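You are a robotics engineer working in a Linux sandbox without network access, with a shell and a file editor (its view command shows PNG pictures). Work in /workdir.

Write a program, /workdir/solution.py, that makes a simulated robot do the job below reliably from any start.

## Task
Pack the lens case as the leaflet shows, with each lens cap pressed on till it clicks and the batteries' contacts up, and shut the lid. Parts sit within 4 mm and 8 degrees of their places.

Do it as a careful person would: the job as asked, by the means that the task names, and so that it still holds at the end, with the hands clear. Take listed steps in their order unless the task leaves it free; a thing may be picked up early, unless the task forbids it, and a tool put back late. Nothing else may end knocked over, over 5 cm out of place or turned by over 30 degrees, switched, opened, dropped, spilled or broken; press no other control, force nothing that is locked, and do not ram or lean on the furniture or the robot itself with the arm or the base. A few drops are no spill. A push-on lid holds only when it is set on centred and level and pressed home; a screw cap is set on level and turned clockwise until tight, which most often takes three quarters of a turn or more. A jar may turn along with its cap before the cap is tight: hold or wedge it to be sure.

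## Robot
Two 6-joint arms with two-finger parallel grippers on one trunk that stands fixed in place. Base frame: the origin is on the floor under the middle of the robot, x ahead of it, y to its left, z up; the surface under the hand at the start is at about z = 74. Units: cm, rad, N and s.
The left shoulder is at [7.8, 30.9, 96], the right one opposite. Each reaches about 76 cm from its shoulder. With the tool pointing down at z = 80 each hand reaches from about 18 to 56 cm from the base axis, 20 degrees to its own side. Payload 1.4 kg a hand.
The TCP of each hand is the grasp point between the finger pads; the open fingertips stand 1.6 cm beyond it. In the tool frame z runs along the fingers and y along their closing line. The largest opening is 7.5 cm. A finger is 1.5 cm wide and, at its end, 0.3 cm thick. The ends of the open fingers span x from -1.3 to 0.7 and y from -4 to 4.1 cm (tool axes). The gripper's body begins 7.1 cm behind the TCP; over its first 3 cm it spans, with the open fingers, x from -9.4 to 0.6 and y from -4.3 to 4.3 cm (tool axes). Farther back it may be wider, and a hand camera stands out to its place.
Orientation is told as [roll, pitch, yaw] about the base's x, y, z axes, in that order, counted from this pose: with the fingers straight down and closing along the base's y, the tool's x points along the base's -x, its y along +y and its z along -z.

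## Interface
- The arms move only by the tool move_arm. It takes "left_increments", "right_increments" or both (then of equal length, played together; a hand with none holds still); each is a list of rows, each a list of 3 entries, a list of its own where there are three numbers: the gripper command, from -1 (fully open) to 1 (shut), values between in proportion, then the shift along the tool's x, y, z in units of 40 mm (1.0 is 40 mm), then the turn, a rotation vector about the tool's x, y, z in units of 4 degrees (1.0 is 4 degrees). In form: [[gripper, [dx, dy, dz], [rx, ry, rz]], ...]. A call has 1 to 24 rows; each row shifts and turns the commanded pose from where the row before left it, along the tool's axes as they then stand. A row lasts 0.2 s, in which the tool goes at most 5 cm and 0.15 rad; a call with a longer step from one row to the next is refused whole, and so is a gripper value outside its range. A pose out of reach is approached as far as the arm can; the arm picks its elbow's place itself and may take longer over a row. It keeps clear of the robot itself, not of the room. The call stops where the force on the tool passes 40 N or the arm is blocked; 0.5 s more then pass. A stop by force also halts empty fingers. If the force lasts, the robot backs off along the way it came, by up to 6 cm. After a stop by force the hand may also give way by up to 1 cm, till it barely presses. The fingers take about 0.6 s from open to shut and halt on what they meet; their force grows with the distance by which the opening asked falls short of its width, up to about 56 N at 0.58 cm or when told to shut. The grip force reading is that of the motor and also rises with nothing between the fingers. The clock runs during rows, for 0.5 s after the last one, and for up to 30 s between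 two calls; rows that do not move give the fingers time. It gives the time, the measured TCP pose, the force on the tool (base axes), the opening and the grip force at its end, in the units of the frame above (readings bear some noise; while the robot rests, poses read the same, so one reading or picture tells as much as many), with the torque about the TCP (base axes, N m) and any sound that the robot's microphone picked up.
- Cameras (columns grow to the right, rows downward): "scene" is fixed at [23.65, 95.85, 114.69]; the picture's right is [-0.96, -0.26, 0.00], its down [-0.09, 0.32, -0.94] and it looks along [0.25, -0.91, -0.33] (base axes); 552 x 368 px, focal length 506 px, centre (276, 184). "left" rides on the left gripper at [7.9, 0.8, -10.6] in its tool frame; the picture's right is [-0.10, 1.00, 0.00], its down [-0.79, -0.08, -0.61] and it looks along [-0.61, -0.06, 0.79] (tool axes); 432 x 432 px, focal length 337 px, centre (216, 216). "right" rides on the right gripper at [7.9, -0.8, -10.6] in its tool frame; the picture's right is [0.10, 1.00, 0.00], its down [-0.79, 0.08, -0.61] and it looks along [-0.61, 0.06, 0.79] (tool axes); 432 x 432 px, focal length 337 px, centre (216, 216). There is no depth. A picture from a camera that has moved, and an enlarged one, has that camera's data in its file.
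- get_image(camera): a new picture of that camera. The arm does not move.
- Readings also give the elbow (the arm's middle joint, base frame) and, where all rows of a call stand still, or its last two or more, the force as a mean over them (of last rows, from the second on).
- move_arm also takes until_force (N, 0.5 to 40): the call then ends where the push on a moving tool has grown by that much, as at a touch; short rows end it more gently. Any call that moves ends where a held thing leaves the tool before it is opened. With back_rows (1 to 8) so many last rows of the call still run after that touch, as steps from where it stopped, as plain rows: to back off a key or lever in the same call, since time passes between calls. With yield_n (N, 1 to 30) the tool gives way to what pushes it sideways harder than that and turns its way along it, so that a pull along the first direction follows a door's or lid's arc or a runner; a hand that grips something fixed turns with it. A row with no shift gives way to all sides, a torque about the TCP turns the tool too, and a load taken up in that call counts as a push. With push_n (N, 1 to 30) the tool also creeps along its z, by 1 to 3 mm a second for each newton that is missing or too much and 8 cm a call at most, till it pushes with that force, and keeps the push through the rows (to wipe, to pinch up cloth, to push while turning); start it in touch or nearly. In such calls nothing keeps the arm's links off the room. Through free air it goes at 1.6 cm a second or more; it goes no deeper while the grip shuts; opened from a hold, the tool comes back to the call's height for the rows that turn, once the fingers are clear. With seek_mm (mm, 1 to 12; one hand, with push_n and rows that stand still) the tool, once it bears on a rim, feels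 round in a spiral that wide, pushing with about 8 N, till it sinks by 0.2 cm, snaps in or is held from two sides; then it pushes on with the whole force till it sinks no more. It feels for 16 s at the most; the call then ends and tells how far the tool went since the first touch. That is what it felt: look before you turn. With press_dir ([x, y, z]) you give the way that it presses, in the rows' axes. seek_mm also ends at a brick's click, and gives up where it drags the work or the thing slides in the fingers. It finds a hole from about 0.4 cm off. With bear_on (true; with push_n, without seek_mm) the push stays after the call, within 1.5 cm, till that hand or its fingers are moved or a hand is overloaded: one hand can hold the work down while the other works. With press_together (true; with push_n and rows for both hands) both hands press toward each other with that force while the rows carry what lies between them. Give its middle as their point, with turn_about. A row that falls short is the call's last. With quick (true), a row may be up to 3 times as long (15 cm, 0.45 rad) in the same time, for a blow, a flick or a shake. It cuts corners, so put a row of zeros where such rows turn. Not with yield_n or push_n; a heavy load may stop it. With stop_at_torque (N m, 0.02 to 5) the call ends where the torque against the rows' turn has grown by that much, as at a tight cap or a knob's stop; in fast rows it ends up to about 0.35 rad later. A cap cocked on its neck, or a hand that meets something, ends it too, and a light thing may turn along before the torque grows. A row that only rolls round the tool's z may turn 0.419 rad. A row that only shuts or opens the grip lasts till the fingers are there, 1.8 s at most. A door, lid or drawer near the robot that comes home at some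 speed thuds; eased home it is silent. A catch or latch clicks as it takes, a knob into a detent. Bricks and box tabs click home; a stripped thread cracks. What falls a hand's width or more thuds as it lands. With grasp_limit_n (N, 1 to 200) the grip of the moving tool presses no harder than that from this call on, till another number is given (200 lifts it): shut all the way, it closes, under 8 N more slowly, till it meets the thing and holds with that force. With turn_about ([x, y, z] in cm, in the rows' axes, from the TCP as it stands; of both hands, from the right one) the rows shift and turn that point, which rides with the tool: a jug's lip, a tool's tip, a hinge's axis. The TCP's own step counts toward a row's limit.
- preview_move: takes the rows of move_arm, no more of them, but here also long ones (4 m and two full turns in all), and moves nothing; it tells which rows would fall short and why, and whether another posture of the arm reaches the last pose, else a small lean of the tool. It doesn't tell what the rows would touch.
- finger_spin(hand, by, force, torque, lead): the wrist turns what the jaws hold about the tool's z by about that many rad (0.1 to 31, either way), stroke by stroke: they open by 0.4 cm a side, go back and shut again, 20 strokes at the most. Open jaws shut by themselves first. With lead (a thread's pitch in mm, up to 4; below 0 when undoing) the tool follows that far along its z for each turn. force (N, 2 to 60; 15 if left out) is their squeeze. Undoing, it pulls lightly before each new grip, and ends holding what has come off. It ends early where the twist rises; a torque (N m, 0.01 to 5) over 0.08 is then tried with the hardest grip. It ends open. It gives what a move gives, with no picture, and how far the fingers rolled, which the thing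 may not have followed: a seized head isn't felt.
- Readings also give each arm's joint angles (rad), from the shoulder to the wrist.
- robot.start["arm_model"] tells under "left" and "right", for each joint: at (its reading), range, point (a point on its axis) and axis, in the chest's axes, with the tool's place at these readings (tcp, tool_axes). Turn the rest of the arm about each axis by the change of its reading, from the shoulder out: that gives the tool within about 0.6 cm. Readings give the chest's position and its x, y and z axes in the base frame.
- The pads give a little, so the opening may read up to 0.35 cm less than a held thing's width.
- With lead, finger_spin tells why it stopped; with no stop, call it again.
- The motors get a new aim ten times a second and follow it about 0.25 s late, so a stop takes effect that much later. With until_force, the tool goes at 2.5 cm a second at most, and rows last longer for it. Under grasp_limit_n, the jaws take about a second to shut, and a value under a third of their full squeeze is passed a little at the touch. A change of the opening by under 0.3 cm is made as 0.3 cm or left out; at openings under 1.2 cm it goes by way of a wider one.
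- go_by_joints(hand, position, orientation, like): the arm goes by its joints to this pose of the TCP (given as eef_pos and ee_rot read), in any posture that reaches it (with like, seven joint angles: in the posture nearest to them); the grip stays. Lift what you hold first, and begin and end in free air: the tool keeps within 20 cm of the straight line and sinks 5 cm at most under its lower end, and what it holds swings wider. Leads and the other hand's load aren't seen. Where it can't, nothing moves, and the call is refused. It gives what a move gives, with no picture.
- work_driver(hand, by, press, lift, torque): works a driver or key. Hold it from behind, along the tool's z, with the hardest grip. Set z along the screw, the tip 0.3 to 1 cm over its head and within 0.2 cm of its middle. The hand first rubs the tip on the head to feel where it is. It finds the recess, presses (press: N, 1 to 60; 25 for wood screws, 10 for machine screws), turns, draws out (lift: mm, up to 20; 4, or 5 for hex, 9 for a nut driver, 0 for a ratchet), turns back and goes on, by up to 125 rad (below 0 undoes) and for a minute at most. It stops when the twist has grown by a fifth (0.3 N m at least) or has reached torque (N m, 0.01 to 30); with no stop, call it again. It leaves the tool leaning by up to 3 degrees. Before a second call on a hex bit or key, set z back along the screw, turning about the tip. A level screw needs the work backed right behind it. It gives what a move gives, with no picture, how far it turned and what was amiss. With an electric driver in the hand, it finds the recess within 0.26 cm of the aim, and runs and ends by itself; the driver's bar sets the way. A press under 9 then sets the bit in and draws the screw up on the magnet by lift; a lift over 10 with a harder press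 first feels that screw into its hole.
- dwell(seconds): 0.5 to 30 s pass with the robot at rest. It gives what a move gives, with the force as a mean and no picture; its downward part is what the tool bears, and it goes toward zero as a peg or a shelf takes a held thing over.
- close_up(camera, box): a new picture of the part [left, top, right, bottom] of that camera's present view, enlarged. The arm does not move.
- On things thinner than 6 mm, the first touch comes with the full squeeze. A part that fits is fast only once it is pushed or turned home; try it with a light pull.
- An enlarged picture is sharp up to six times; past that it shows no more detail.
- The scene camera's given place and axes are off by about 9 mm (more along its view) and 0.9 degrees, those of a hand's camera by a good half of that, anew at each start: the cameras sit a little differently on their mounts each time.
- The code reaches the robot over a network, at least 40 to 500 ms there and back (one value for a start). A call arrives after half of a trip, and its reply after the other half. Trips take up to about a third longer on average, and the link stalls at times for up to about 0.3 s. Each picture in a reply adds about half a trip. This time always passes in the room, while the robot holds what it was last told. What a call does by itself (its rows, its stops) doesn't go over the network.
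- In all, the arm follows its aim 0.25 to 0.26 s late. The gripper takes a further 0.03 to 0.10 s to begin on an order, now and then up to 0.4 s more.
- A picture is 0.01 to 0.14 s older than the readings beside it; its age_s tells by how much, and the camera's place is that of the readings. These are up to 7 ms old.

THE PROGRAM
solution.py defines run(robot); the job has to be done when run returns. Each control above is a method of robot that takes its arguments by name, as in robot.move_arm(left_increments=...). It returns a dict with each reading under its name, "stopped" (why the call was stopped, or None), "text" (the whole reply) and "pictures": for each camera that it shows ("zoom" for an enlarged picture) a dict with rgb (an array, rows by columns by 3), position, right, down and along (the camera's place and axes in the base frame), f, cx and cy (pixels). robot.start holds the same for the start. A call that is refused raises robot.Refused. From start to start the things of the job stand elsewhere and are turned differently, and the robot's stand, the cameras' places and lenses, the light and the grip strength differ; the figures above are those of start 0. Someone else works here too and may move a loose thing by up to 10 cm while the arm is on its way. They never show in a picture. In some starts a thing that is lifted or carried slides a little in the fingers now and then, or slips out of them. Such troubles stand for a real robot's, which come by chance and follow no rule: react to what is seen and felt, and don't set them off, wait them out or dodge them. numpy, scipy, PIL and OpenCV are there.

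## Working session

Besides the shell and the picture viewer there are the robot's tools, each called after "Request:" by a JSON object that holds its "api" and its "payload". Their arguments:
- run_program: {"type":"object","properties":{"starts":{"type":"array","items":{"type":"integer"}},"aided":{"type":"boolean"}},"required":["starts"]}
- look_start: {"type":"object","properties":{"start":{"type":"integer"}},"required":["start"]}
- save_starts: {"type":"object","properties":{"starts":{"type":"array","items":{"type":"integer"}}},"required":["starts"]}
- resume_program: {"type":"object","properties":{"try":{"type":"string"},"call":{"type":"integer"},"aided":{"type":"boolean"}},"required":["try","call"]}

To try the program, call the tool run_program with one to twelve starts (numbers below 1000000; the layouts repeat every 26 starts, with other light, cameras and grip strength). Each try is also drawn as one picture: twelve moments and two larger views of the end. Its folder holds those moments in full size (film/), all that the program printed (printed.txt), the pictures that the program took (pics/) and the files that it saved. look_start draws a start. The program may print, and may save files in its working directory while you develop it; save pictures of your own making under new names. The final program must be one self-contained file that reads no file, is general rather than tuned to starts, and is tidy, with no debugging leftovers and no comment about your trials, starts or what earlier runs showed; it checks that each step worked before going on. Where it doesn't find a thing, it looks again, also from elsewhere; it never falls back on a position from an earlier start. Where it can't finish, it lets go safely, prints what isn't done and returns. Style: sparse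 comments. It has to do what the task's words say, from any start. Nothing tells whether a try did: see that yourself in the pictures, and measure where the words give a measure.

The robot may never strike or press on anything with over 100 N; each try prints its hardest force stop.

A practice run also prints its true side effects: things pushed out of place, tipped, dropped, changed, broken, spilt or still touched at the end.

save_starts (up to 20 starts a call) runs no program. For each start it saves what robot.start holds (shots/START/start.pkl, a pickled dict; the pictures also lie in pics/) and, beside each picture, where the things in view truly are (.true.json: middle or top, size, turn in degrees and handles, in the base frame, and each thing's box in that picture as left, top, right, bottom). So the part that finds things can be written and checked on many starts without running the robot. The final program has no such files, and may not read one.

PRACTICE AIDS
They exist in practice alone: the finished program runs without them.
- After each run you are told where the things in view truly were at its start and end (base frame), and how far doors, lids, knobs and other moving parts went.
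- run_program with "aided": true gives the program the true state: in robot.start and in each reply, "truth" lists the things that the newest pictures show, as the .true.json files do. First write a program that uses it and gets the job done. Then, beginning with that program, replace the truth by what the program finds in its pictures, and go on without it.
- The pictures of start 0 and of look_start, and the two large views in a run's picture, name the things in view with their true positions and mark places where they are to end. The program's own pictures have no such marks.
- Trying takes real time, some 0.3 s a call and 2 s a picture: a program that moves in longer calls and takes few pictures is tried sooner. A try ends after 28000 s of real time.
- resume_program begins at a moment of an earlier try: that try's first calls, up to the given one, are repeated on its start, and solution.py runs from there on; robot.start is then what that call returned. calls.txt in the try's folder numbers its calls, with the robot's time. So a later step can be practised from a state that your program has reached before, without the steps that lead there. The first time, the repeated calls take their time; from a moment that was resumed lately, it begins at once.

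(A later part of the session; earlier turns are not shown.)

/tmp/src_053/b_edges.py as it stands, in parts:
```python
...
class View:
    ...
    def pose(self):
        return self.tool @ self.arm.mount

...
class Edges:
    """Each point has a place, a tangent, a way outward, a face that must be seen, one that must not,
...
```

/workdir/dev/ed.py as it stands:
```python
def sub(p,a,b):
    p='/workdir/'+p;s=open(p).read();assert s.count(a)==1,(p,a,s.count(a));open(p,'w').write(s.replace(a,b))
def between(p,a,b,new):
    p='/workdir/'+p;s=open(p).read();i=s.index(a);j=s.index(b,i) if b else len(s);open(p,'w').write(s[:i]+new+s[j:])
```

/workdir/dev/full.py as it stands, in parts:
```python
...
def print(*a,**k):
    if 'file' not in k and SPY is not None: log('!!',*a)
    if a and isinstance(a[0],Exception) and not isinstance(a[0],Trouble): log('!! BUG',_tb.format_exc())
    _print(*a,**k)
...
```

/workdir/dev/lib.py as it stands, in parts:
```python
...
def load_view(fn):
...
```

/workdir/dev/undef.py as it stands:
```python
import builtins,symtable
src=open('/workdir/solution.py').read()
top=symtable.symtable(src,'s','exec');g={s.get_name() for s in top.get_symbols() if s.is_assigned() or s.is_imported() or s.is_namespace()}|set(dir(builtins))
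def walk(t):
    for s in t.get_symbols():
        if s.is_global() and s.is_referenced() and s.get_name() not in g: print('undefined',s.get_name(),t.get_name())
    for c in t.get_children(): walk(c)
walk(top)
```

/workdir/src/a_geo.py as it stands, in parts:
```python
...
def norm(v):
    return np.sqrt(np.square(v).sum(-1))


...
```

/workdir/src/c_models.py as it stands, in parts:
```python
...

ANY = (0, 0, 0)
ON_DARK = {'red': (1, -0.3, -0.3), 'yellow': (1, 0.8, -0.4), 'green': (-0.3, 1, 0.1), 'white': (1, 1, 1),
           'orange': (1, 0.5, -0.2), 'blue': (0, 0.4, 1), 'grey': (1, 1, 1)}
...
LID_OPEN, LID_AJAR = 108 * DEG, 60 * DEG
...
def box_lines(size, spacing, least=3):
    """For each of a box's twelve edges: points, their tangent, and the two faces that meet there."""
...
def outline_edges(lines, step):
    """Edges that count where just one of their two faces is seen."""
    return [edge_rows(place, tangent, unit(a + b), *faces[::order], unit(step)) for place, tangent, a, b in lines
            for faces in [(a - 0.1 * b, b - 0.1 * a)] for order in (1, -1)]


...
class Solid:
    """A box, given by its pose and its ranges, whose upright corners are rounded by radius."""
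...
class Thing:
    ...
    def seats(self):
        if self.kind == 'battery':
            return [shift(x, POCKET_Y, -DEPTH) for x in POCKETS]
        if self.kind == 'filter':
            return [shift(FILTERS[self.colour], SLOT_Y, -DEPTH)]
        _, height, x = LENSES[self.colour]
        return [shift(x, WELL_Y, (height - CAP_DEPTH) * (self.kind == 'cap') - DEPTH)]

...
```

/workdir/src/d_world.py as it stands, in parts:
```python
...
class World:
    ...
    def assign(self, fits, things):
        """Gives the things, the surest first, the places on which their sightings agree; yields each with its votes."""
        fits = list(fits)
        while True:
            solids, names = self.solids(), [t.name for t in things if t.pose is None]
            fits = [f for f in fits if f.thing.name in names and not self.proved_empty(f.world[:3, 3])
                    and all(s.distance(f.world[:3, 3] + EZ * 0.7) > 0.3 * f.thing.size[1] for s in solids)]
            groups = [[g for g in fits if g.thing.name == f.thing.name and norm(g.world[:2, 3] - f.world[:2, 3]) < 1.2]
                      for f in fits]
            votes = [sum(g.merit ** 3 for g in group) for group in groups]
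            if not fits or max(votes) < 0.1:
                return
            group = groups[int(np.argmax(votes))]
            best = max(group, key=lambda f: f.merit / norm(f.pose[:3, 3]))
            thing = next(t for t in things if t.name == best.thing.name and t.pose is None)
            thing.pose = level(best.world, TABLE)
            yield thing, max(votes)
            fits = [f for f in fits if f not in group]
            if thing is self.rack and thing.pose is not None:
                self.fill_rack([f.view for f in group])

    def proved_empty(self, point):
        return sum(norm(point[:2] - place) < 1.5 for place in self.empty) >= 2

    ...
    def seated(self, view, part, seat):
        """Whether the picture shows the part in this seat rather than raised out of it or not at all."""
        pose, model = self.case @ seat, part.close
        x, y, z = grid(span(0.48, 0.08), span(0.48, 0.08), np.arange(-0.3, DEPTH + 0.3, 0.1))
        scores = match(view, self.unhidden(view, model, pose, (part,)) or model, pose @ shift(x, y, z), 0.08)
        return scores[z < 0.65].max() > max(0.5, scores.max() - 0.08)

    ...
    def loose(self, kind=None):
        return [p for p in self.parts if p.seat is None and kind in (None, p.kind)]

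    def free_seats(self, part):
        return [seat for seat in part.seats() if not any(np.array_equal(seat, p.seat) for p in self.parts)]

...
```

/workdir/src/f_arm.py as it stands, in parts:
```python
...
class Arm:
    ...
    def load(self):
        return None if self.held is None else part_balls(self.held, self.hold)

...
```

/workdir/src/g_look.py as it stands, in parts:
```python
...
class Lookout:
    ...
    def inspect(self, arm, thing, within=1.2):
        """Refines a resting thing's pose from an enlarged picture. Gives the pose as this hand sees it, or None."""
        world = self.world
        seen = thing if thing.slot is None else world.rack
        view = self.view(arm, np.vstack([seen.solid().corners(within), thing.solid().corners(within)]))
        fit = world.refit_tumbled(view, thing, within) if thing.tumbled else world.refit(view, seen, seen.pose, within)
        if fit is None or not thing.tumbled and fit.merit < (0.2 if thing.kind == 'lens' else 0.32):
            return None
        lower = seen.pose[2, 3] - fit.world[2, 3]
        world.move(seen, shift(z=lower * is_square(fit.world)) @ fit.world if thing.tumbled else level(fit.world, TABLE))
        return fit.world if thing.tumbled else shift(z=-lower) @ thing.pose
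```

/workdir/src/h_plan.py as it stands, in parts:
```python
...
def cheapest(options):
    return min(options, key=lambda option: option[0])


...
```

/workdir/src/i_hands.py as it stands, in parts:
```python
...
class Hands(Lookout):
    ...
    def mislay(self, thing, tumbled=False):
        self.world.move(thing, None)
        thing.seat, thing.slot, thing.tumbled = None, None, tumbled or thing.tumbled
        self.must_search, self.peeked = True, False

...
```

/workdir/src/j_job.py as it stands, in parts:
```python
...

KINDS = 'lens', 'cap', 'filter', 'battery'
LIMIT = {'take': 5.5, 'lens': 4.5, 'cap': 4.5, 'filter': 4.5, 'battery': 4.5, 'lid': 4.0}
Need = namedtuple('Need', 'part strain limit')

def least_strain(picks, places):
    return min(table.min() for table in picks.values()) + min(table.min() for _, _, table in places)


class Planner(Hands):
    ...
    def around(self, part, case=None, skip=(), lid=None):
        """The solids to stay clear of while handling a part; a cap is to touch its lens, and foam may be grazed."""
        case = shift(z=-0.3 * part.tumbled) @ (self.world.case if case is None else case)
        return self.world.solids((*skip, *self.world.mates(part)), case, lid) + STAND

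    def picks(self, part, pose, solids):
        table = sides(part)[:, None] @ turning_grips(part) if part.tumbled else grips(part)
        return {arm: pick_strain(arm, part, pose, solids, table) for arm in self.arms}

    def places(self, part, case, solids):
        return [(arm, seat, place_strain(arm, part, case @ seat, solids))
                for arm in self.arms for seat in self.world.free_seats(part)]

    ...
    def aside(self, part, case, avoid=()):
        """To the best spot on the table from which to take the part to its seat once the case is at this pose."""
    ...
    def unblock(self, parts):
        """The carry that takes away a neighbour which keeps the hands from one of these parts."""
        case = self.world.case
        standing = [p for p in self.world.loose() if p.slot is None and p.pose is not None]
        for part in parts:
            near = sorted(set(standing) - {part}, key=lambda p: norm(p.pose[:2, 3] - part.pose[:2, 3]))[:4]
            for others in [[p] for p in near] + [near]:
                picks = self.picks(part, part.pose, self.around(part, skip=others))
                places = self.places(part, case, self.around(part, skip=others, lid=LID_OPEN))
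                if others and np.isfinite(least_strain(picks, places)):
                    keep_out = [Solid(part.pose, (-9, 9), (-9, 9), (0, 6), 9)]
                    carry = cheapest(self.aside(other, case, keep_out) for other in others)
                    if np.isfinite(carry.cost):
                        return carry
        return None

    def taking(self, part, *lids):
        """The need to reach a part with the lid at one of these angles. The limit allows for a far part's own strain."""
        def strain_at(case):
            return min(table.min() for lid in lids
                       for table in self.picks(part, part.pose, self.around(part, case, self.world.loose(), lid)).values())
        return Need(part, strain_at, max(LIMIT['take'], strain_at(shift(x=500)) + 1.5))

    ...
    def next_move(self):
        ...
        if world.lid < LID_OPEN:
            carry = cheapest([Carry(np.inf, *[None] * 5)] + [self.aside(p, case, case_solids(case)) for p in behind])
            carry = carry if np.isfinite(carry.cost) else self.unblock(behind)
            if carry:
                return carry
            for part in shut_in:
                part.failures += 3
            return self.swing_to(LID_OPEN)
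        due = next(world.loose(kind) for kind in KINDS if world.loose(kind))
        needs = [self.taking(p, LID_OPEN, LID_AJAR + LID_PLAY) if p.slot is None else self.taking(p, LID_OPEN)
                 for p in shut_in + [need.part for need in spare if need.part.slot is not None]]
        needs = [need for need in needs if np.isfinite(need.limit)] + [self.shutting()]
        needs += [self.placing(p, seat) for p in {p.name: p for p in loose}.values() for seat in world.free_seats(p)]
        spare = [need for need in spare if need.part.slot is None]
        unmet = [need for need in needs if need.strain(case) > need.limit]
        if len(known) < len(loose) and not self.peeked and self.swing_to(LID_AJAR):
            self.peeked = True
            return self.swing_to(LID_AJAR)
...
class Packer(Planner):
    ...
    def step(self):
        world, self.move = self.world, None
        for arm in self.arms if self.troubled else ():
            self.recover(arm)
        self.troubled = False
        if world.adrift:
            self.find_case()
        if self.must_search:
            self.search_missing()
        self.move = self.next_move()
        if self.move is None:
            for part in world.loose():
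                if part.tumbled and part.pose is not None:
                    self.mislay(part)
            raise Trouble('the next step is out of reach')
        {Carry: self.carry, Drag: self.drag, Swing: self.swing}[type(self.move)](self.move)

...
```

```bash
cd /workdir/dev; python - <<'E'
from ed import *
sub('src/g_look.py',"""        if fit is None or not thing.tumbled and fit.merit < (0.2 if thing.kind == 'lens' else 0.32):
""","""        # The white cap has to fit best, since a patch of sunlight can pass for it.
        least = 0.2 if thing.kind == 'lens' else 0.42 if thing.colour == 'white' else 0.32
        if fit is None or not thing.tumbled and fit.merit < least:
""")
sub('src/d_world.py',"""        pose, model = self.case @ seat, part.close
""","""        pose, model = self.case @ seat, part.close
        if part.kind == 'filter':
            model = Edges(model.rows, *outline_edges(box_lines(part.size, 0.3), ON_DARK[part.colour]))
""")
sub('src/d_world.py',"max(0.5, scores.max() - 0.08)","max(0.75 if part.kind == 'battery' else 0.5, scores.max() - 0.08)")
sub('src/d_world.py',"""            fits = [f for f in fits if f.thing.name in names and not self.proved_empty(f.world[:3, 3])
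""","""            fits = [f for f in fits if f.thing.name in names and (f.merit > 0.7 or not self.proved_empty(f.world[:3, 3]))
""")
between('src/j_job.py',"        for part in parts:\n            near =","    def taking(","""
        def strain(part, others):
            return least_strain(self.picks(part, part.pose, self.around(part, skip=others)),
                                self.places(part, case, self.around(part, skip=others, lid=LID_OPEN)))

        for part in parts:
            near = sorted(set(standing) - {part}, key=lambda p: norm(p.pose[:2, 3] - part.pose[:2, 3]))[:4]
            for others in [[p] for p in near] + [near]:
                if strain(part, others) < strain(part, ()) - 0.5:
                    keep_out = [Solid(part.pose, (-9, 9), (-9, 9), (0, 6), 9)]
                    carry = cheapest(self.aside(other, case, keep_out) for other in others)
                    if np.isfinite(carry.cost):
                        return carry
        return None

""")
sub('src/j_job.py',"""            for part in world.loose():
                if part.tumbled and part.pose is not None:
                    self.mislay(part)
            raise""","""            # What can't be reached may have been wrongly seen.
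            for part in world.loose():
                if part.pose is not None and part.slot is None and (part.tumbled or part in world.due()):
                    world.empty.append((part.pose @ part.middle)[:2, 3])
                    self.mislay(part)
            self.hopeful = True
            raise""")
sub('src/j_job.py',"        due = next(world.loose(kind) for kind in KINDS if world.loose(kind))\n","        due = world.due()\n")
sub('src/j_job.py',"KINDS = 'lens', 'cap', 'filter', 'battery'\n","")
sub('src/c_models.py',"ANY = (0, 0, 0)\n","KINDS = 'lens', 'cap', 'filter', 'battery'\nANY = (0, 0, 0)\n")
sub('src/d_world.py',"""    def free_seats(self""","""    def due(self):
        \"\"\"The parts of the leaflet's first step that isn't done yet.\"\"\"
        return next((self.loose(kind) for kind in KINDS if self.loose(kind)), [])

    def free_seats(self""")
E
cat ed.py; grep -n "def unblock" -A 24 ../src/j_job.py
cat > seat4.py <<'E'
from lib import *
import collections
R=pickle.load(open('/tmp/seats.pkl','rb'));C=collections.Counter();k=int(sys.argv[1])
for i,(f,kind,colour,ok,off) in enumerate(R):
    if kind not in('filter','battery') or i%2!=k or kind=='battery' and ok and i%8>1: continue
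    d,w,v=load_view(f);p=d['thing'] or w.parts[-1];r=w.seated(v,p,d['seat']);C[kind,bool(ok),bool(r)]+=1
    if r!=ok: print(f,colour)
print(C)
E
time (python seat4.py 0 & python seat4.py 1; wait)
```

```text
def sub(p,a,b):
    p='/workdir/'+p;s=open(p).read();assert s.count(a)==1,(p,a,s.count(a));open(p,'w').write(s.replace(a,b))
def between(p,a,b,new):
    p='/workdir/'+p;s=open(p).read();i=s.index(a);j=s.index(b,i) if b else len(s);open(p,'w').write(s[:i]+new+s[j:])
84:    def unblock(self, parts):
85-        """The carry that takes away a neighbour which keeps the hands from one of these parts."""
86-        case = self.world.case
87-        standing = [p for p in self.world.loose() if p.slot is None and p.pose is not None]
88-
89-        def strain(part, others):
90-            return least_strain(self.picks(part, part.pose, self.around(part, skip=others)),
91-                                self.places(part, case, self.around(part, skip=others, lid=LID_OPEN)))
92-
93-        for part in parts:
94-            near = sorted(set(standing) - {part}, key=lambda p: norm(p.pose[:2, 3] - part.pose[:2, 3]))[:4]
95-            for others in [[p] for p in near] + [near]:
96-                if strain(part, others) < strain(part, ()) - 0.5:
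97-                    keep_out = [Solid(part.pose, (-9, 9), (-9, 9), (0, 6), 9)]
98-                    carry = cheapest(self.aside(other, case, keep_out) for other in others)
99-                    if np.isfinite(carry.cost):
100-                        return carry
101-        return None
102-
103-    def taking(self, part, *lids):
104-        """The need to reach a part with the lid at one of these angles. The limit allows for a far part's own strain."""
105-        def strain_at(case):
106-            return min(table.min() for lid in lids
107-                       for table in self.picks(part, part.pose, self.around(part, case, self.world.loose(), lid)).values())
108-        return Need(part, strain_at, max(LIMIT['take'], strain_at(shift(x=500)) + 1.5))
/workdir/runs/050_start49/views/0568_seat.pkl orange
/workdir/runs/053_start67/views/0283_seat.pkl blue
Counter({('filter', True, True): 99, ('battery', True, True): 18, ('filter', True, False): 2, ('filter', False, False): 2, ('battery', False, False): 1})
Counter({('filter', True, True): 104, ('battery', True, True): 18, ('filter', False, False): 2, ('battery', False, False): 1})
real	1m19.417s
user	2m28.980s
sys	0m5.628s
```

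```bash
cd /workdir; cat dev/b.sh; bash dev/b.sh 060_start117/state334.pkl; python dev/undef.py; (cd dev; for l in 6 13 3 17; do timeout 280 python sim.py $l 2>&1 | tail -2; done > /tmp/sim.out 2>&1 &) 
```

```text
# usage: b.sh [state.pkl] [extra appendix...]
cd /workdir; st=$1; [ -n "$st" ] && shift
if [ -n "$st" ] && [ "$st" != - ]; then echo "RESUME='/workdir/runs/$st'" > /tmp/res.py; else echo > /tmp/res.py; fi
python dev/build.py dev/dbg.py dev/full.py /tmp/res.py "$@"
2733 lines
```

Request:
{"api": "resume_program", "payload": {"try": "060_start117", "call": 334, "aided": true}}

```text
start 117: the program ran to its end; ended at 1045 s after 244 calls; force stops 0; side effects: none; picture: runs/061_start117/film.png
truly, at the start (base frame, cm): lens case middle [37.9, -1.2, 75.9], turned -77.0 degrees; red-ringed lens middle [29.0, 23.8, 76.4], turned -82.0 degrees; yellow-ringed lens middle [48.2, 41.9, 76.6], turned -88.0 degrees; green-ringed lens middle [40.1, 42.2, 76.7], turned 168.0 degrees; white-ringed lens middle [34.1, 33.1, 76.9], turned 91.0 degrees; orange filter middle [42.7, 25.8, 77.1], turned -100.0 degrees; blue filter middle [44.2, 34.1, 77.1], turned -100.0 degrees; grey filter middle [43.4, 29.9, 77.1], turned -100.0 degrees; camera battery middle [42.2, -27.4, 76.6], turned 55.0 degrees; camera battery middle [32.6, -24.4, 76.6], turned 66.0 degrees; yellow lens cap middle [29.5, -40.4, 74.7], turned 49.0 degrees; green lens cap middle [25.4, -26.0, 74.7], turned 149.0 degrees; white lens cap middle [61.7, -1.8, 74.7], turned 107.0 degrees; filter rack middle [43.4, 29.9, 75.0], turned -100.0 degrees; lens case lid middle [53.4, 2.5, 85.5], turned to 108.0 degrees (shut 0.0, open 108.0); leaflet middle [73.7, 31.2, 87.3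], turned -102.0 degrees
truly, at the end (base frame, cm): lens case middle [38.4, 4.6, 75.9], turned -81.0 degrees; camera battery middle [36.1, 0.8, 77.4], turned 99.0 degrees; filter rack middle [43.4, 29.9, 75.0], turned -101.0 degrees
truly, parts that move: lens case lid turns from 0 (shut) to 108 (open) degrees: 108 at the start, -0 to 108 on the way, -0 at the end
the next step is out of reach
The case is packed and shut.
```

```bash
cd /workdir; cat /tmp/sim.out; pgrep -f sim.py; grep -n "MOVE\|!!\|lid " runs/061_start117/log.txt | cut -c1-150; python dev/build.py; python dev/undef.py; cp solution.py /tmp/fallback_2.py; cat src/a_geo.py | head -30; cat src/e_body.py src/f_arm.py
```

```text
6 LID60:1.1 *yC50r *rC50r LID108:1.1 yL0l:1.3 rL0l:1.3 gL24l:1.7 wL32l:3.1 wC0r:1.6 yC8l:1.7 rC8l:1.7 gC16r:2.7 bF8l:1.3 oF8l:1.4 gF8l:1.4 B0r:1.3 B8r:1.4 LID0:1.5 | moved [0. 0.] 0 t17
13 DRAG(r p10,-4 3) LID60:0.8 *wC40l LID108:0.8 yL8l:1.1 rL0l:1.2 gL16l:1.3 wL32l:2.8 yC0r:1.4 gC0r:2.2 wC32l:3.7 rC40r:5.9 oF0l:1.3 bF0l:1.3 gF0l:1.4 B0r:1.3 B0r:1.3 LID0:1.0 | moved [-2. -2.] -3 t31
3 rL24l:2.0 yL32l:2.6 *wL0l wL24r:1.7 gL40l:4.3 wC16r:2.7 gC24r:3.0 rC32r:4.0 yC48r:6.7 bF16l:1.7 oF16l:1.8 gF24l:2.2 B0r:1.5 B0r:1.5 LID0:1.4 | moved [0. 0.] 0 t16
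17 DRAG(l p-11,4 5) LID60:0.8 *gL0l LID108:0.8 yL0l:0.9 gL8l:0.9 wL16l:1.1 rL16l:1.5 rC0r:1.8 yC16r:2.3 *gC0r gC0l:1.3 *wC0r wC16l:2.2 bF16l:1.6 gF16l:1.7 oF8l:3.6 B24r:2.1 B40r:4.0 LID0:1.0 | moved [-5. -1.] 4 t32
1:[334 0s] !! the next step is out of reach
7:[350 630s] MOVE drag right [10.3 -4. ] [0. 1.] 5 from [38.94 -0.89] -77 to [39.6  4. ] -80
9:[375 685s] MOVE lid left 60 0.8 [ -9.   -17.6    1.57  -0.3    0.    -0.6    0.58   1.57]
10:[386 711s]   lid 60.3 [61.2]
11:[386 711s] MOVE white cap right tilt 40 40 lean 0 0 cost 6.2 from [61.6  -2.25] err 0.49 aside [ 51.63 -39.73]
16:[407 752s] MOVE lid left 108 0.8 [ -9.   -17.6    1.57  -0.3    0.    -0.6    0.58   1.57]
17:[417 775s]   lid 108.0 [108.0]
18:[417 775s] MOVE white cap right tilt 0 0 lean 0 0 cost 1.7 from [ 52.68 -39.84] err 0.65 SEAT
27:[443 820s] MOVE blue filter left tilt 0 0 lean 0 0 cost 1.3 from [44.16 34.09] err 0.15 SEAT
36:[469 865s] MOVE grey filter left tilt 8 8 lean 0 0 cost 1.4 from [43.45 29.94] err 0.29 SEAT
45:[492 901s] MOVE orange filter left tilt 0 0 lean 0 0 cost 1.5 from [42.73 25.76] err 0.27 SEAT
54:[518 942s] MOVE battery right tilt 0 0 lean 0 0 cost 1.3 from [ 42.04 -27.49] err 0.13 SEAT
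63:[540 975s] MOVE battery right tilt 0 0 lean 0 0 cost 1.4 from [ 32.34 -24.31] err 0.1 SEAT
72:[561 1004s] MOVE lid left 0 1.0 [ -5.   -17.6    1.57  -0.3    0.    -0.6    0.58   1.57]
74:[574 1041s]   lid 0.0 [-0.0]
75:[576 1046s] !! The case is packed and shut.
2559 lines
"""Packs the lens case: lenses, caps, filters, batteries, then shuts the lid. Units: cm, rad, N."""
import copy
import heapq
import itertools
from collections import namedtuple
from contextlib import suppress

import cv2
import numpy as np
from scipy.spatial.transform import Rotation

cv2.setNumThreads(1)
DEG = np.pi / 180
TABLE = 74.0
EX, EY, EZ = np.eye(3)
RANDOM = np.random.default_rng(0)


# Rigid transforms, as 4 x 4 matrices with any leading axes.

def shift(x=0.0, y=0.0, z=0.0):
    x, y, z = np.broadcast_arrays(x, y, z)
    T = np.zeros(x.shape + (4, 4)) + np.eye(4)
    T[..., 0, 3], T[..., 1, 3], T[..., 2, 3] = x, y, z
    return T


def turn(axis, angle):
    T = np.zeros(np.shape(angle) + (4, 4)) + np.eye(4)
    i, j = (axis + 1) % 3, (axis + 2) % 3


# The arms' shape as balls (x, y, z, radius), and paths that keep it clear of things.

def balls(a, b, count):
    return np.linspace(a, b, count)


FINGER = np.vstack([balls((0.45, 0.15, 1.45, 0.2), (0.35, 0.35, -1.2, 0.35), 5),
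                    balls((-0.4, 0.12, 1.45, 0.17), (-1.7, 0.15, 0.15, 0.2), 3),
                    balls((-2.5, 0.2, -0.8, 0.25), (-4.8, 0.3, -3.4, 0.3), 4),
                    balls((0.15, 0.6, -2.3, 0.6), (-0.4, 1.4, -5.3, 1.3), 3),
                    balls((-1.2, 0.3, -1.2, 0.35), (-3.2, 0.9, -4.8, 0.9), 3),
                    balls((-6.3, 0.4, -4.1, 0.4), (-9.1, 0.5, -4.8, 0.5), 3),
                    balls((-3.5, 1.2, -6.5, 1.3), (-8.3, 1.0, -6.5, 1.2), 3)])
PALM = np.vstack([balls((x, -2.9, -8.4, 2.1), (x, 2.9, -8.4, 2.1), 3) for x in (-1, -4.4, -7.8)]
                 + [balls((-4.4, 0, -11.5, 3.6), (-4.4, 0, -16.6, 3.6), 3),
                    balls((1.5, 0, -12.3, 1.3), (5.5, 0, -12.3, 1.3), 3), [[8.5, 0, -11.5, 2.3]]])
WRIST_BALLS = np.array([[0, 0, 0, 4.5], [0, 0, 4, 4], [-4, 0, WRIST, 4], [3, 0, WRIST, 3.5]])
FORE_BALLS = balls((0, 0, 0, 5), (0, 0, FORE - 4, 4), 6)
UPPER_BALLS = balls((0, 0, 8, 5), (0, 0, UPPER - 5, 5), 3)
STAND = [Solid(shift(), (-20, 17.3), (-47, 47), (0, 89), owner='stand')]


def hand_balls(width):
    finger = FINGER + [0, width / 2, 0, 0]
    return np.vstack([finger, finger * [1, -1, 1, 1], PALM])


def part_balls(thing, hold):
    """A held part's rims, in the tool frame."""
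    x, y, z = thing.size
    rim = oblong(0, 0, 0, x, y, 1.0)[0] if thing.period else circle(0, 0, 0, x / 2, 14)[0]
    points = apply(hold, np.vstack([rim + EZ * h for h in np.linspace(0, z, int(z / 2) + 2)] + [0 * EZ]))
    return np.c_[points, np.zeros(len(points))]


class Trouble(Exception):
    """A step didn't go as planned; the caller may try again."""


LEVER = np.array([40, 40, 32, 22, 18, 10])


class Arm:
    def __init__(self, robot, world, side):
        self.robot, self.world, self.side = robot, world, side
        self.name = 'left' if side > 0 else 'right'
        self.heard = ''
        self.read(robot.start)
        self.command = fk(side, self.q)
        self.take_up()
        self.grip, self.other = -1.0, None
        self.held, self.hold, self.first_hold, self.held_width = None, None, None, 0.0
        self.lens = robot.start['pictures'][self.name]
        self.eye = inv(self.aim) @ np.r_[self.lens['position'], 1]
        self.park = np.array([0.75 * side, -0.3, 1.75, 1.48, 0, 0])

    def read(self, reply):
        roll, pitch, yaw = reply[self.name + '_ee_rot']
        self.q = ik(self.side, shift(*reply[self.name + '_eef_pos']) @ turn(2, yaw) @ turn(1, pitch) @ turn(0, roll) @ DOWN)
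        self.width, self.force = reply[self.name + '_gripper_width'], np.array(reply[self.name + '_ft_force'])
        self.reply, self.stopped, self.fell_short = reply, reply['stopped'], 'out of reach' in reply['text']
        self.heard += ''.join(line for line in reply['text'].splitlines() if line.startswith('heard'))

    def take_up(self):
        """Counts the posture as the aim; the command's lead over it makes up for the joints' sag and friction."""
        self.aim, self.lead = fk(self.side, self.q), ik(self.side, self.command) - self.q

    def reset_command(self):
        """Makes the measured pose the commanded one, for when the robot's command may differ from the one kept here."""
        position, orientation, like = [self.reply[self.name + key] for key in ('_eef_pos', '_ee_rot', '_joint angles')]
        with suppress(self.robot.Refused):
            self.robot.go_by_joints(hand=self.name, position=position, orientation=orientation, like=like)
        self.command = fk(self.side, self.q)
        self.take_up()

    def command_for(self, q):
        return fk(self.side, np.clip(q + self.lead, Q_LOW - Q_SPARE, Q_HIGH + Q_SPARE))

    def tool_at(self, q):
        return self.world.calibration.tool(self.side, q)

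    def joints(self, T):
        return self.world.calibration.joints(self.side, T)

    @property
    def tool(self):
        return self.tool_at(self.q)

    @property
    def mount(self):
        return self.world.calibration.mount(self.side)

    def frames(self, q):
        cal = self.world.calibration
        return [cal.base(self.side) @ T for T in links(self.side, q + cal.errors(self.side)[0])]

    def solids(self, q):
        upper, fore, wrist, tool = self.frames(q)
        return [Solid(upper, (-5, 5), (-5, 5), (-10, UPPER + 4)), Solid(fore, (-5, 5), (-5, 5), (0, FORE + 4)),
                Solid(wrist, (-8, 6), (-5, 5), (0, WRIST + 4)), Solid(tool, (-10, 11), (-7, 7), (-17, 5))]

    def gaps(self, q, solids, width=None, load=None):
        """For each posture, the distance from the solids (4 at most) and the height over the table."""
        hand = hand_balls(self.width if width is None else width)
        shapes = UPPER_BALLS, FORE_BALLS, WRIST_BALLS, hand if load is None else np.vstack([hand, load])
        gap, low = np.full((2, q.size // 6), [[4.0], [np.inf]])
        for T, shape in zip(self.frames(q.reshape(-1, 6)), shapes):
            points, radii = apply(T.astype(np.float32), shape[:, :3].astype(np.float32)), shape[:, 3].astype(np.float32)
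            axes = np.ascontiguousarray(points.T)
            least, most = (axes - radii[:, None]).min(1), (axes + radii[:, None]).max(1)
            low = np.minimum(low, least[2])
            for solid in solids:
                middle, reach = solid.pose[:3, 3:], solid.reach[:, None] + 4
                near = np.flatnonzero(((least < middle + reach) & (most > middle - reach)).all(0))
                if len(near):
                    gap[near] = np.minimum(gap[near], (solid.distance(points[near]) - radii).min(1))
        return np.stack([gap, low - TABLE], -1).reshape(*q.shape[:-1], 2)

    def obstacles(self):
        return self.world.solids((self.held,)) + STAND + self.other.solids(self.other.q)

    @property
    def load(self):
        return None if self.held is None else part_balls(self.held, self.hold)

    @property
    def parked(self):
        return norm((self.q - self.park) * LEVER) < 4

    @property
    def dropped(self):
        return self.held is not None and self.width < self.held_width - 0.45

    def play(self, poses, rest=1, **options):
        """Commands the tool through poses as the readings would give them. Says if it went without a stop."""
        poses = list(poses)
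        poses += (poses[-1:] or [self.aim]) * rest
        for start in range(0, len(poses), 24):
            rows = []
            for self.aim in poses[start:start + 24]:
                step = to_twist(inv(self.command) @ self.command_for(ik(self.side, self.aim)))
                step /= max(1, norm(step[:3]) / 4.9, norm(step[3:]) / 0.148)
                self.command = self.command @ from_twist(step)
                rows.append([self.grip, (step[:3] / 4).tolist(), (step[3:] / (4 * DEG)).tolist()])
            self.read(self.robot.move_arm(**{self.name + '_increments': rows}, **options))
            self.fell_short |= not self.stopped and norm((fk(self.side, self.q) - self.aim)[:3, 3]) > 6
            if self.stopped or self.fell_short:
                self.reset_command()
            if self.dropped:
                raise Trouble(f'the {self.held.name} has slipped out')
            if self.stopped or self.fell_short:
                return False
        return True

    def line(self, T, step=1.0, rest=1, **options):
        """Straight to the true pose T. The aim stays where it is put, so that a push can be taken back."""
        goal = fk(self.side, self.joints(T))
        way = np.r_[goal[:3, 3] - self.aim[:3, 3], to_twist(inv(self.aim) @ goal)[3:]]
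        swing = np.abs(self.joints(T) - ik(self.side, self.aim))[:3].max()
        count = int(max(norm(way[:3]) / step, max(norm(way[3:]), min(swing, 1)) / min(0.06 * step + 0.02, 0.14))) + 1
        poses = [shift(*way[:3] * k) @ self.aim @ from_twist(np.r_[0, 0, 0, way[3:] * k])
                 for k in np.arange(1, count + 1) / count]
        return self.play(poses, rest, **options)

    def go(self, T, step=1.0):
        """Straight through free air; the joints' sag and friction are taken up into the aim."""
        if not self.line(T, step):
            raise Trouble(f'the {self.name} hand met something')
        self.take_up()

    def back_off(self, height):
        """Draws the hand up, or else back along its fingers, as far as it can without nearing anything."""
        ups = np.linspace(0, height, 9)
        ways = np.array([shift(z=ups) @ self.tool, hover(self.tool, ups), self.tool @ shift(z=-ups)])
        q = self.joints(ways)
        gaps = np.array([self.gaps(q, [solid], load=self.load)[..., 0] for solid in self.obstacles()])
        free = (gaps >= np.minimum(gaps[..., :1], 1.5) - 0.2).all(0) & (slack(q) >= min(slack(self.q), 0) - 0.01)
        steps = np.logical_and.accumulate(free[:, 1:], 1).sum(1)
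        if height > 0 and steps.any():
            self.go(ways[steps.argmax(), steps.max()], 0.6)

    def push(self, T, force, step=0.5):
        return self.line(self.tool_at(loaded(self.side, self.joints(T), force)), step, 2)

    def settle(self, T, within, height=0.15):
        """Nudges the hand till it rests at T; the joints stick and slip by about a millimetre."""
        for _ in range(12):
            error = T[:3, 3] - self.tool[:3, 3]
            askew = to_twist(inv(self.tool) @ T)[3:] * [1, 1, 0.6]
            if norm(askew) > 1.2 * DEG or norm(error) > 0.4:
                self.go(T)
            elif norm(error[:2]) > within or abs(error[2]) > height:
                error *= [1, 1, abs(error[2]) > height / 2]
                self.play([shift(*error * 0.75) @ self.aim], 0)
            else:
                break
        self.take_up()

    def set_width(self, width, rows=1, **options):
        self.grip = float(np.clip(1 - width / 3.75, -1, 1))
        self.play([], rows, **options)

    def upright(self, q):
        """The nearest postures in which a held part stands upright, as far as the joints allow."""
        if self.held is None or self.held.tumbled or not len(q):
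            return q
        pose = self.tool_at(q) @ self.hold
        axis = unit(np.cross(pose[:, :3, 2], EZ)) * lean_of(pose)[:, None]
        pose[:, :3, :3] = Rotation.from_rotvec(axis).as_matrix() @ pose[:, :3, :3]
        return np.clip(self.joints(pose @ inv(self.hold)), Q_BENT, Q_HIGH)

    def way(self, a, b, pace):
        q = np.linspace(a, b, int(norm((b - a) * LEVER) / pace) + 2)
        change = self.upright(q) - q
        if np.abs(change[[0, -1]]).max() > 0.5 or np.abs(np.diff(change, axis=0)).max() > 0.3:
            return q
        return q + change - np.linspace(change[0], change[-1], len(q))

    def route(self, goal, solids):
        """Postures to pass on the way. Margins shrink toward an end that is itself close to something."""
        load, ends = self.load, np.array([self.q, goal])
        at_ends, nearest = self.gaps(ends, solids, load=load), min(outreach(ends).min() - 1, 14)

        def free(a, b):
            qs = self.way(a, b, 1.3)
            away = norm((qs[:, None] - ends) * LEVER)[..., None]
            need = np.minimum((at_ends - 0.15 + away * [slope, 0.1 + 1.3 * slope]).min(1), [2.5, 8.0])
            return outreach(qs).min() > nearest and (self.gaps(qs, solids, load=load) >= need).all()

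        if slack(goal) < -0.15 or at_ends[1, 0] < -0.5:
            raise Trouble(f'no room for the {self.name} arm')
        slope, trees, tools = 0.15, ([[ends[0]]], [[ends[1]]]), fk(self.side, ends)
        lifts = ik(self.side, np.vstack([shift(z=up) @ tools @ shift(z=-back) for up, back in ((4, 4), (7, 0), (0, 7))]))
        found = free(*ends) and [ends[0], ends[1]]
        for slope, spread in zip(*grid((0.15, 0.1, 0.05, 0.01, 0.05, 0.01, 0.01, 0.01), (4, 7, 11, 16, 22))):
            if found:
                break
            vias = ends[0] + (ends[1] - ends[0]) * RANDOM.uniform(-0.2, 1.2, (150, 1)).clip(0, 1)
            vias = vias + RANDOM.normal(0, spread, vias.shape) / LEVER
            vias = self.upright(np.clip(vias, Q_BENT, Q_HIGH)) if slope > 0.07 else np.clip(vias, Q_LOW, Q_HIGH)
            vias = vias[(self.gaps(vias, solids, load=load) > np.minimum(at_ends.min(0) + 1, [2.5, 8])).all(1)]
            vias = sorted(vias, key=lambda v: norm((ends - v) * LEVER).sum())[:16]
            for via in list(lifts[(slack(lifts) > 0) & (spread == 7)]) + vias:
                joined = [next((path + [via] for path in sorted(tree, key=lambda p: norm((p[-1] - via) * LEVER))[:2]
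                                if free(path[-1], via)), None) for tree in trees]
                if all(joined):
                    found = joined[0] + joined[1][-2::-1]
                    break
                for tree, path in zip(trees, joined):
                    tree += [path] if path else []
        if not found:
            raise Trouble(f'no way for the {self.name} arm')
        for k in range(len(found) - 2, 0, -1):
            if free(found[k - 1], found[k + 1]):
                del found[k]
        return found

    def paced(self, path, solids):
        """Tool poses along a route, the closer together the nearer it comes to things or to the arm's full stretch."""
        poses = []
        for a, b in zip(path, path[1:]):
            qs = self.way(a, b, 0.25)
            Ts, room = fk(self.side, qs), self.gaps(qs, solids, load=self.load).min(1)
            steps = inv(Ts[:-1]) @ Ts[1:]
            turns = np.maximum(Rotation.from_matrix(steps[:, :3, :3]).magnitude(), np.abs(np.diff(qs, axis=0))[:, :3].max(1))
            speed = np.clip(np.minimum(0.6 + 0.85 * room, 5 * (qs[:, 2] - BEND)), 1, 4)
            time = np.r_[0, np.cumsum(np.maximum(norm(steps[:, :3, 3]), 29 * turns) / speed[1:])]
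            ticks = np.linspace(0, time[-1], int(time[-1]) + 2)[1:]
            poses += list(fk(self.side, np.stack([np.interp(ticks, time, angles) for angles in qs.T], 1))) + [Ts[-1]]
        return poses

    def travel(self, goal):
        solids = self.obstacles()
        if np.abs(self.lead).max() > 0.04:
            self.reset_command()
        for _ in range(3):
            if self.play(self.paced(self.route(goal, solids), solids)):
                return self.take_up()
            if self.stopped:
                break
        raise Trouble(f'the {self.name} arm was stopped on its way')

    def look(self, points=None):
        """A picture taken at rest; given points, an enlarged one of the square that holds them."""
        for _ in range(5):
            picture = self.robot.get_image(camera=self.name)['pictures'][self.name] if points is None else self.enlarge(points)
            if norm(picture['position'] - (fk(self.side, self.q) @ self.eye)[:3]) < 0.25:
                break
            self.play([], 3)
            self.take_up()
        return View(picture, self)

    def enlarge(self, points):
        X, size = apply(inv(self.tool @ self.mount), points), len(self.lens['rgb'])
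        uv = X[:, :2] / np.maximum(X[:, 2:], 1) * self.lens['f'] + [self.lens['cx'], self.lens['cy']]
        side = int(np.clip(np.ptp(uv, axis=0).max(), size / 6, size))
        left, top = np.clip((uv.min(0) + uv.max(0) - side) / 2, 0, size - side).astype(int).tolist()
        return self.robot.close_up(camera=self.name, box=[left, top, left + side, top + side])['pictures']['zoom']

    def sees(self, q, points, solids):
        """Which points lie, from each posture, in the part of the picture that the fingers leave free."""
        cameras = self.tool_at(q) @ self.mount
        X = apply(inv(cameras), points)
        u, v = np.abs(X[..., 0] / X[..., 2]), X[..., 1] / X[..., 2]
        shown = (X[..., 2] > 8) & (v > -0.56) & ((u < 0.56) & (v < -0.16) | (u < 0.17) & (v < 0.22))
        return shown & self.world.in_sight(cameras[..., None, :3, 3], points + 0 * X, solids=solids, margin=0.5)

    def postures(self, count):
        q = RANDOM.uniform([-1.25, -0.6, 0.5, 0.3, -0.9, -1.95], [1.25, 1.3, 2.3, 1.48, 0.9, 1.95], (count, 6))
        q = self.upright(q)
        tool = fk(self.side, q)
        return q[(np.abs(tool[:, 2, 3] - 95) < 12) & (tool[:, 2, 2] < -0.55) & (tool[:, 0, 3] > 20)]

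    def go_to_best(self, q, cost):
        """Goes to the cheapest of these postures that is well clear of everything and can be got to."""
        q = q[np.argsort(cost)[:min(400, np.isfinite(cost).sum())]]
        for goal in q[(self.gaps(q, self.obstacles(), load=self.load) > [3, 8.5]).all(1)][:4]:
            try:
                self.route(goal, self.obstacles())
            except Trouble:
                continue
            self.travel(goal)
            return True
        return False
```

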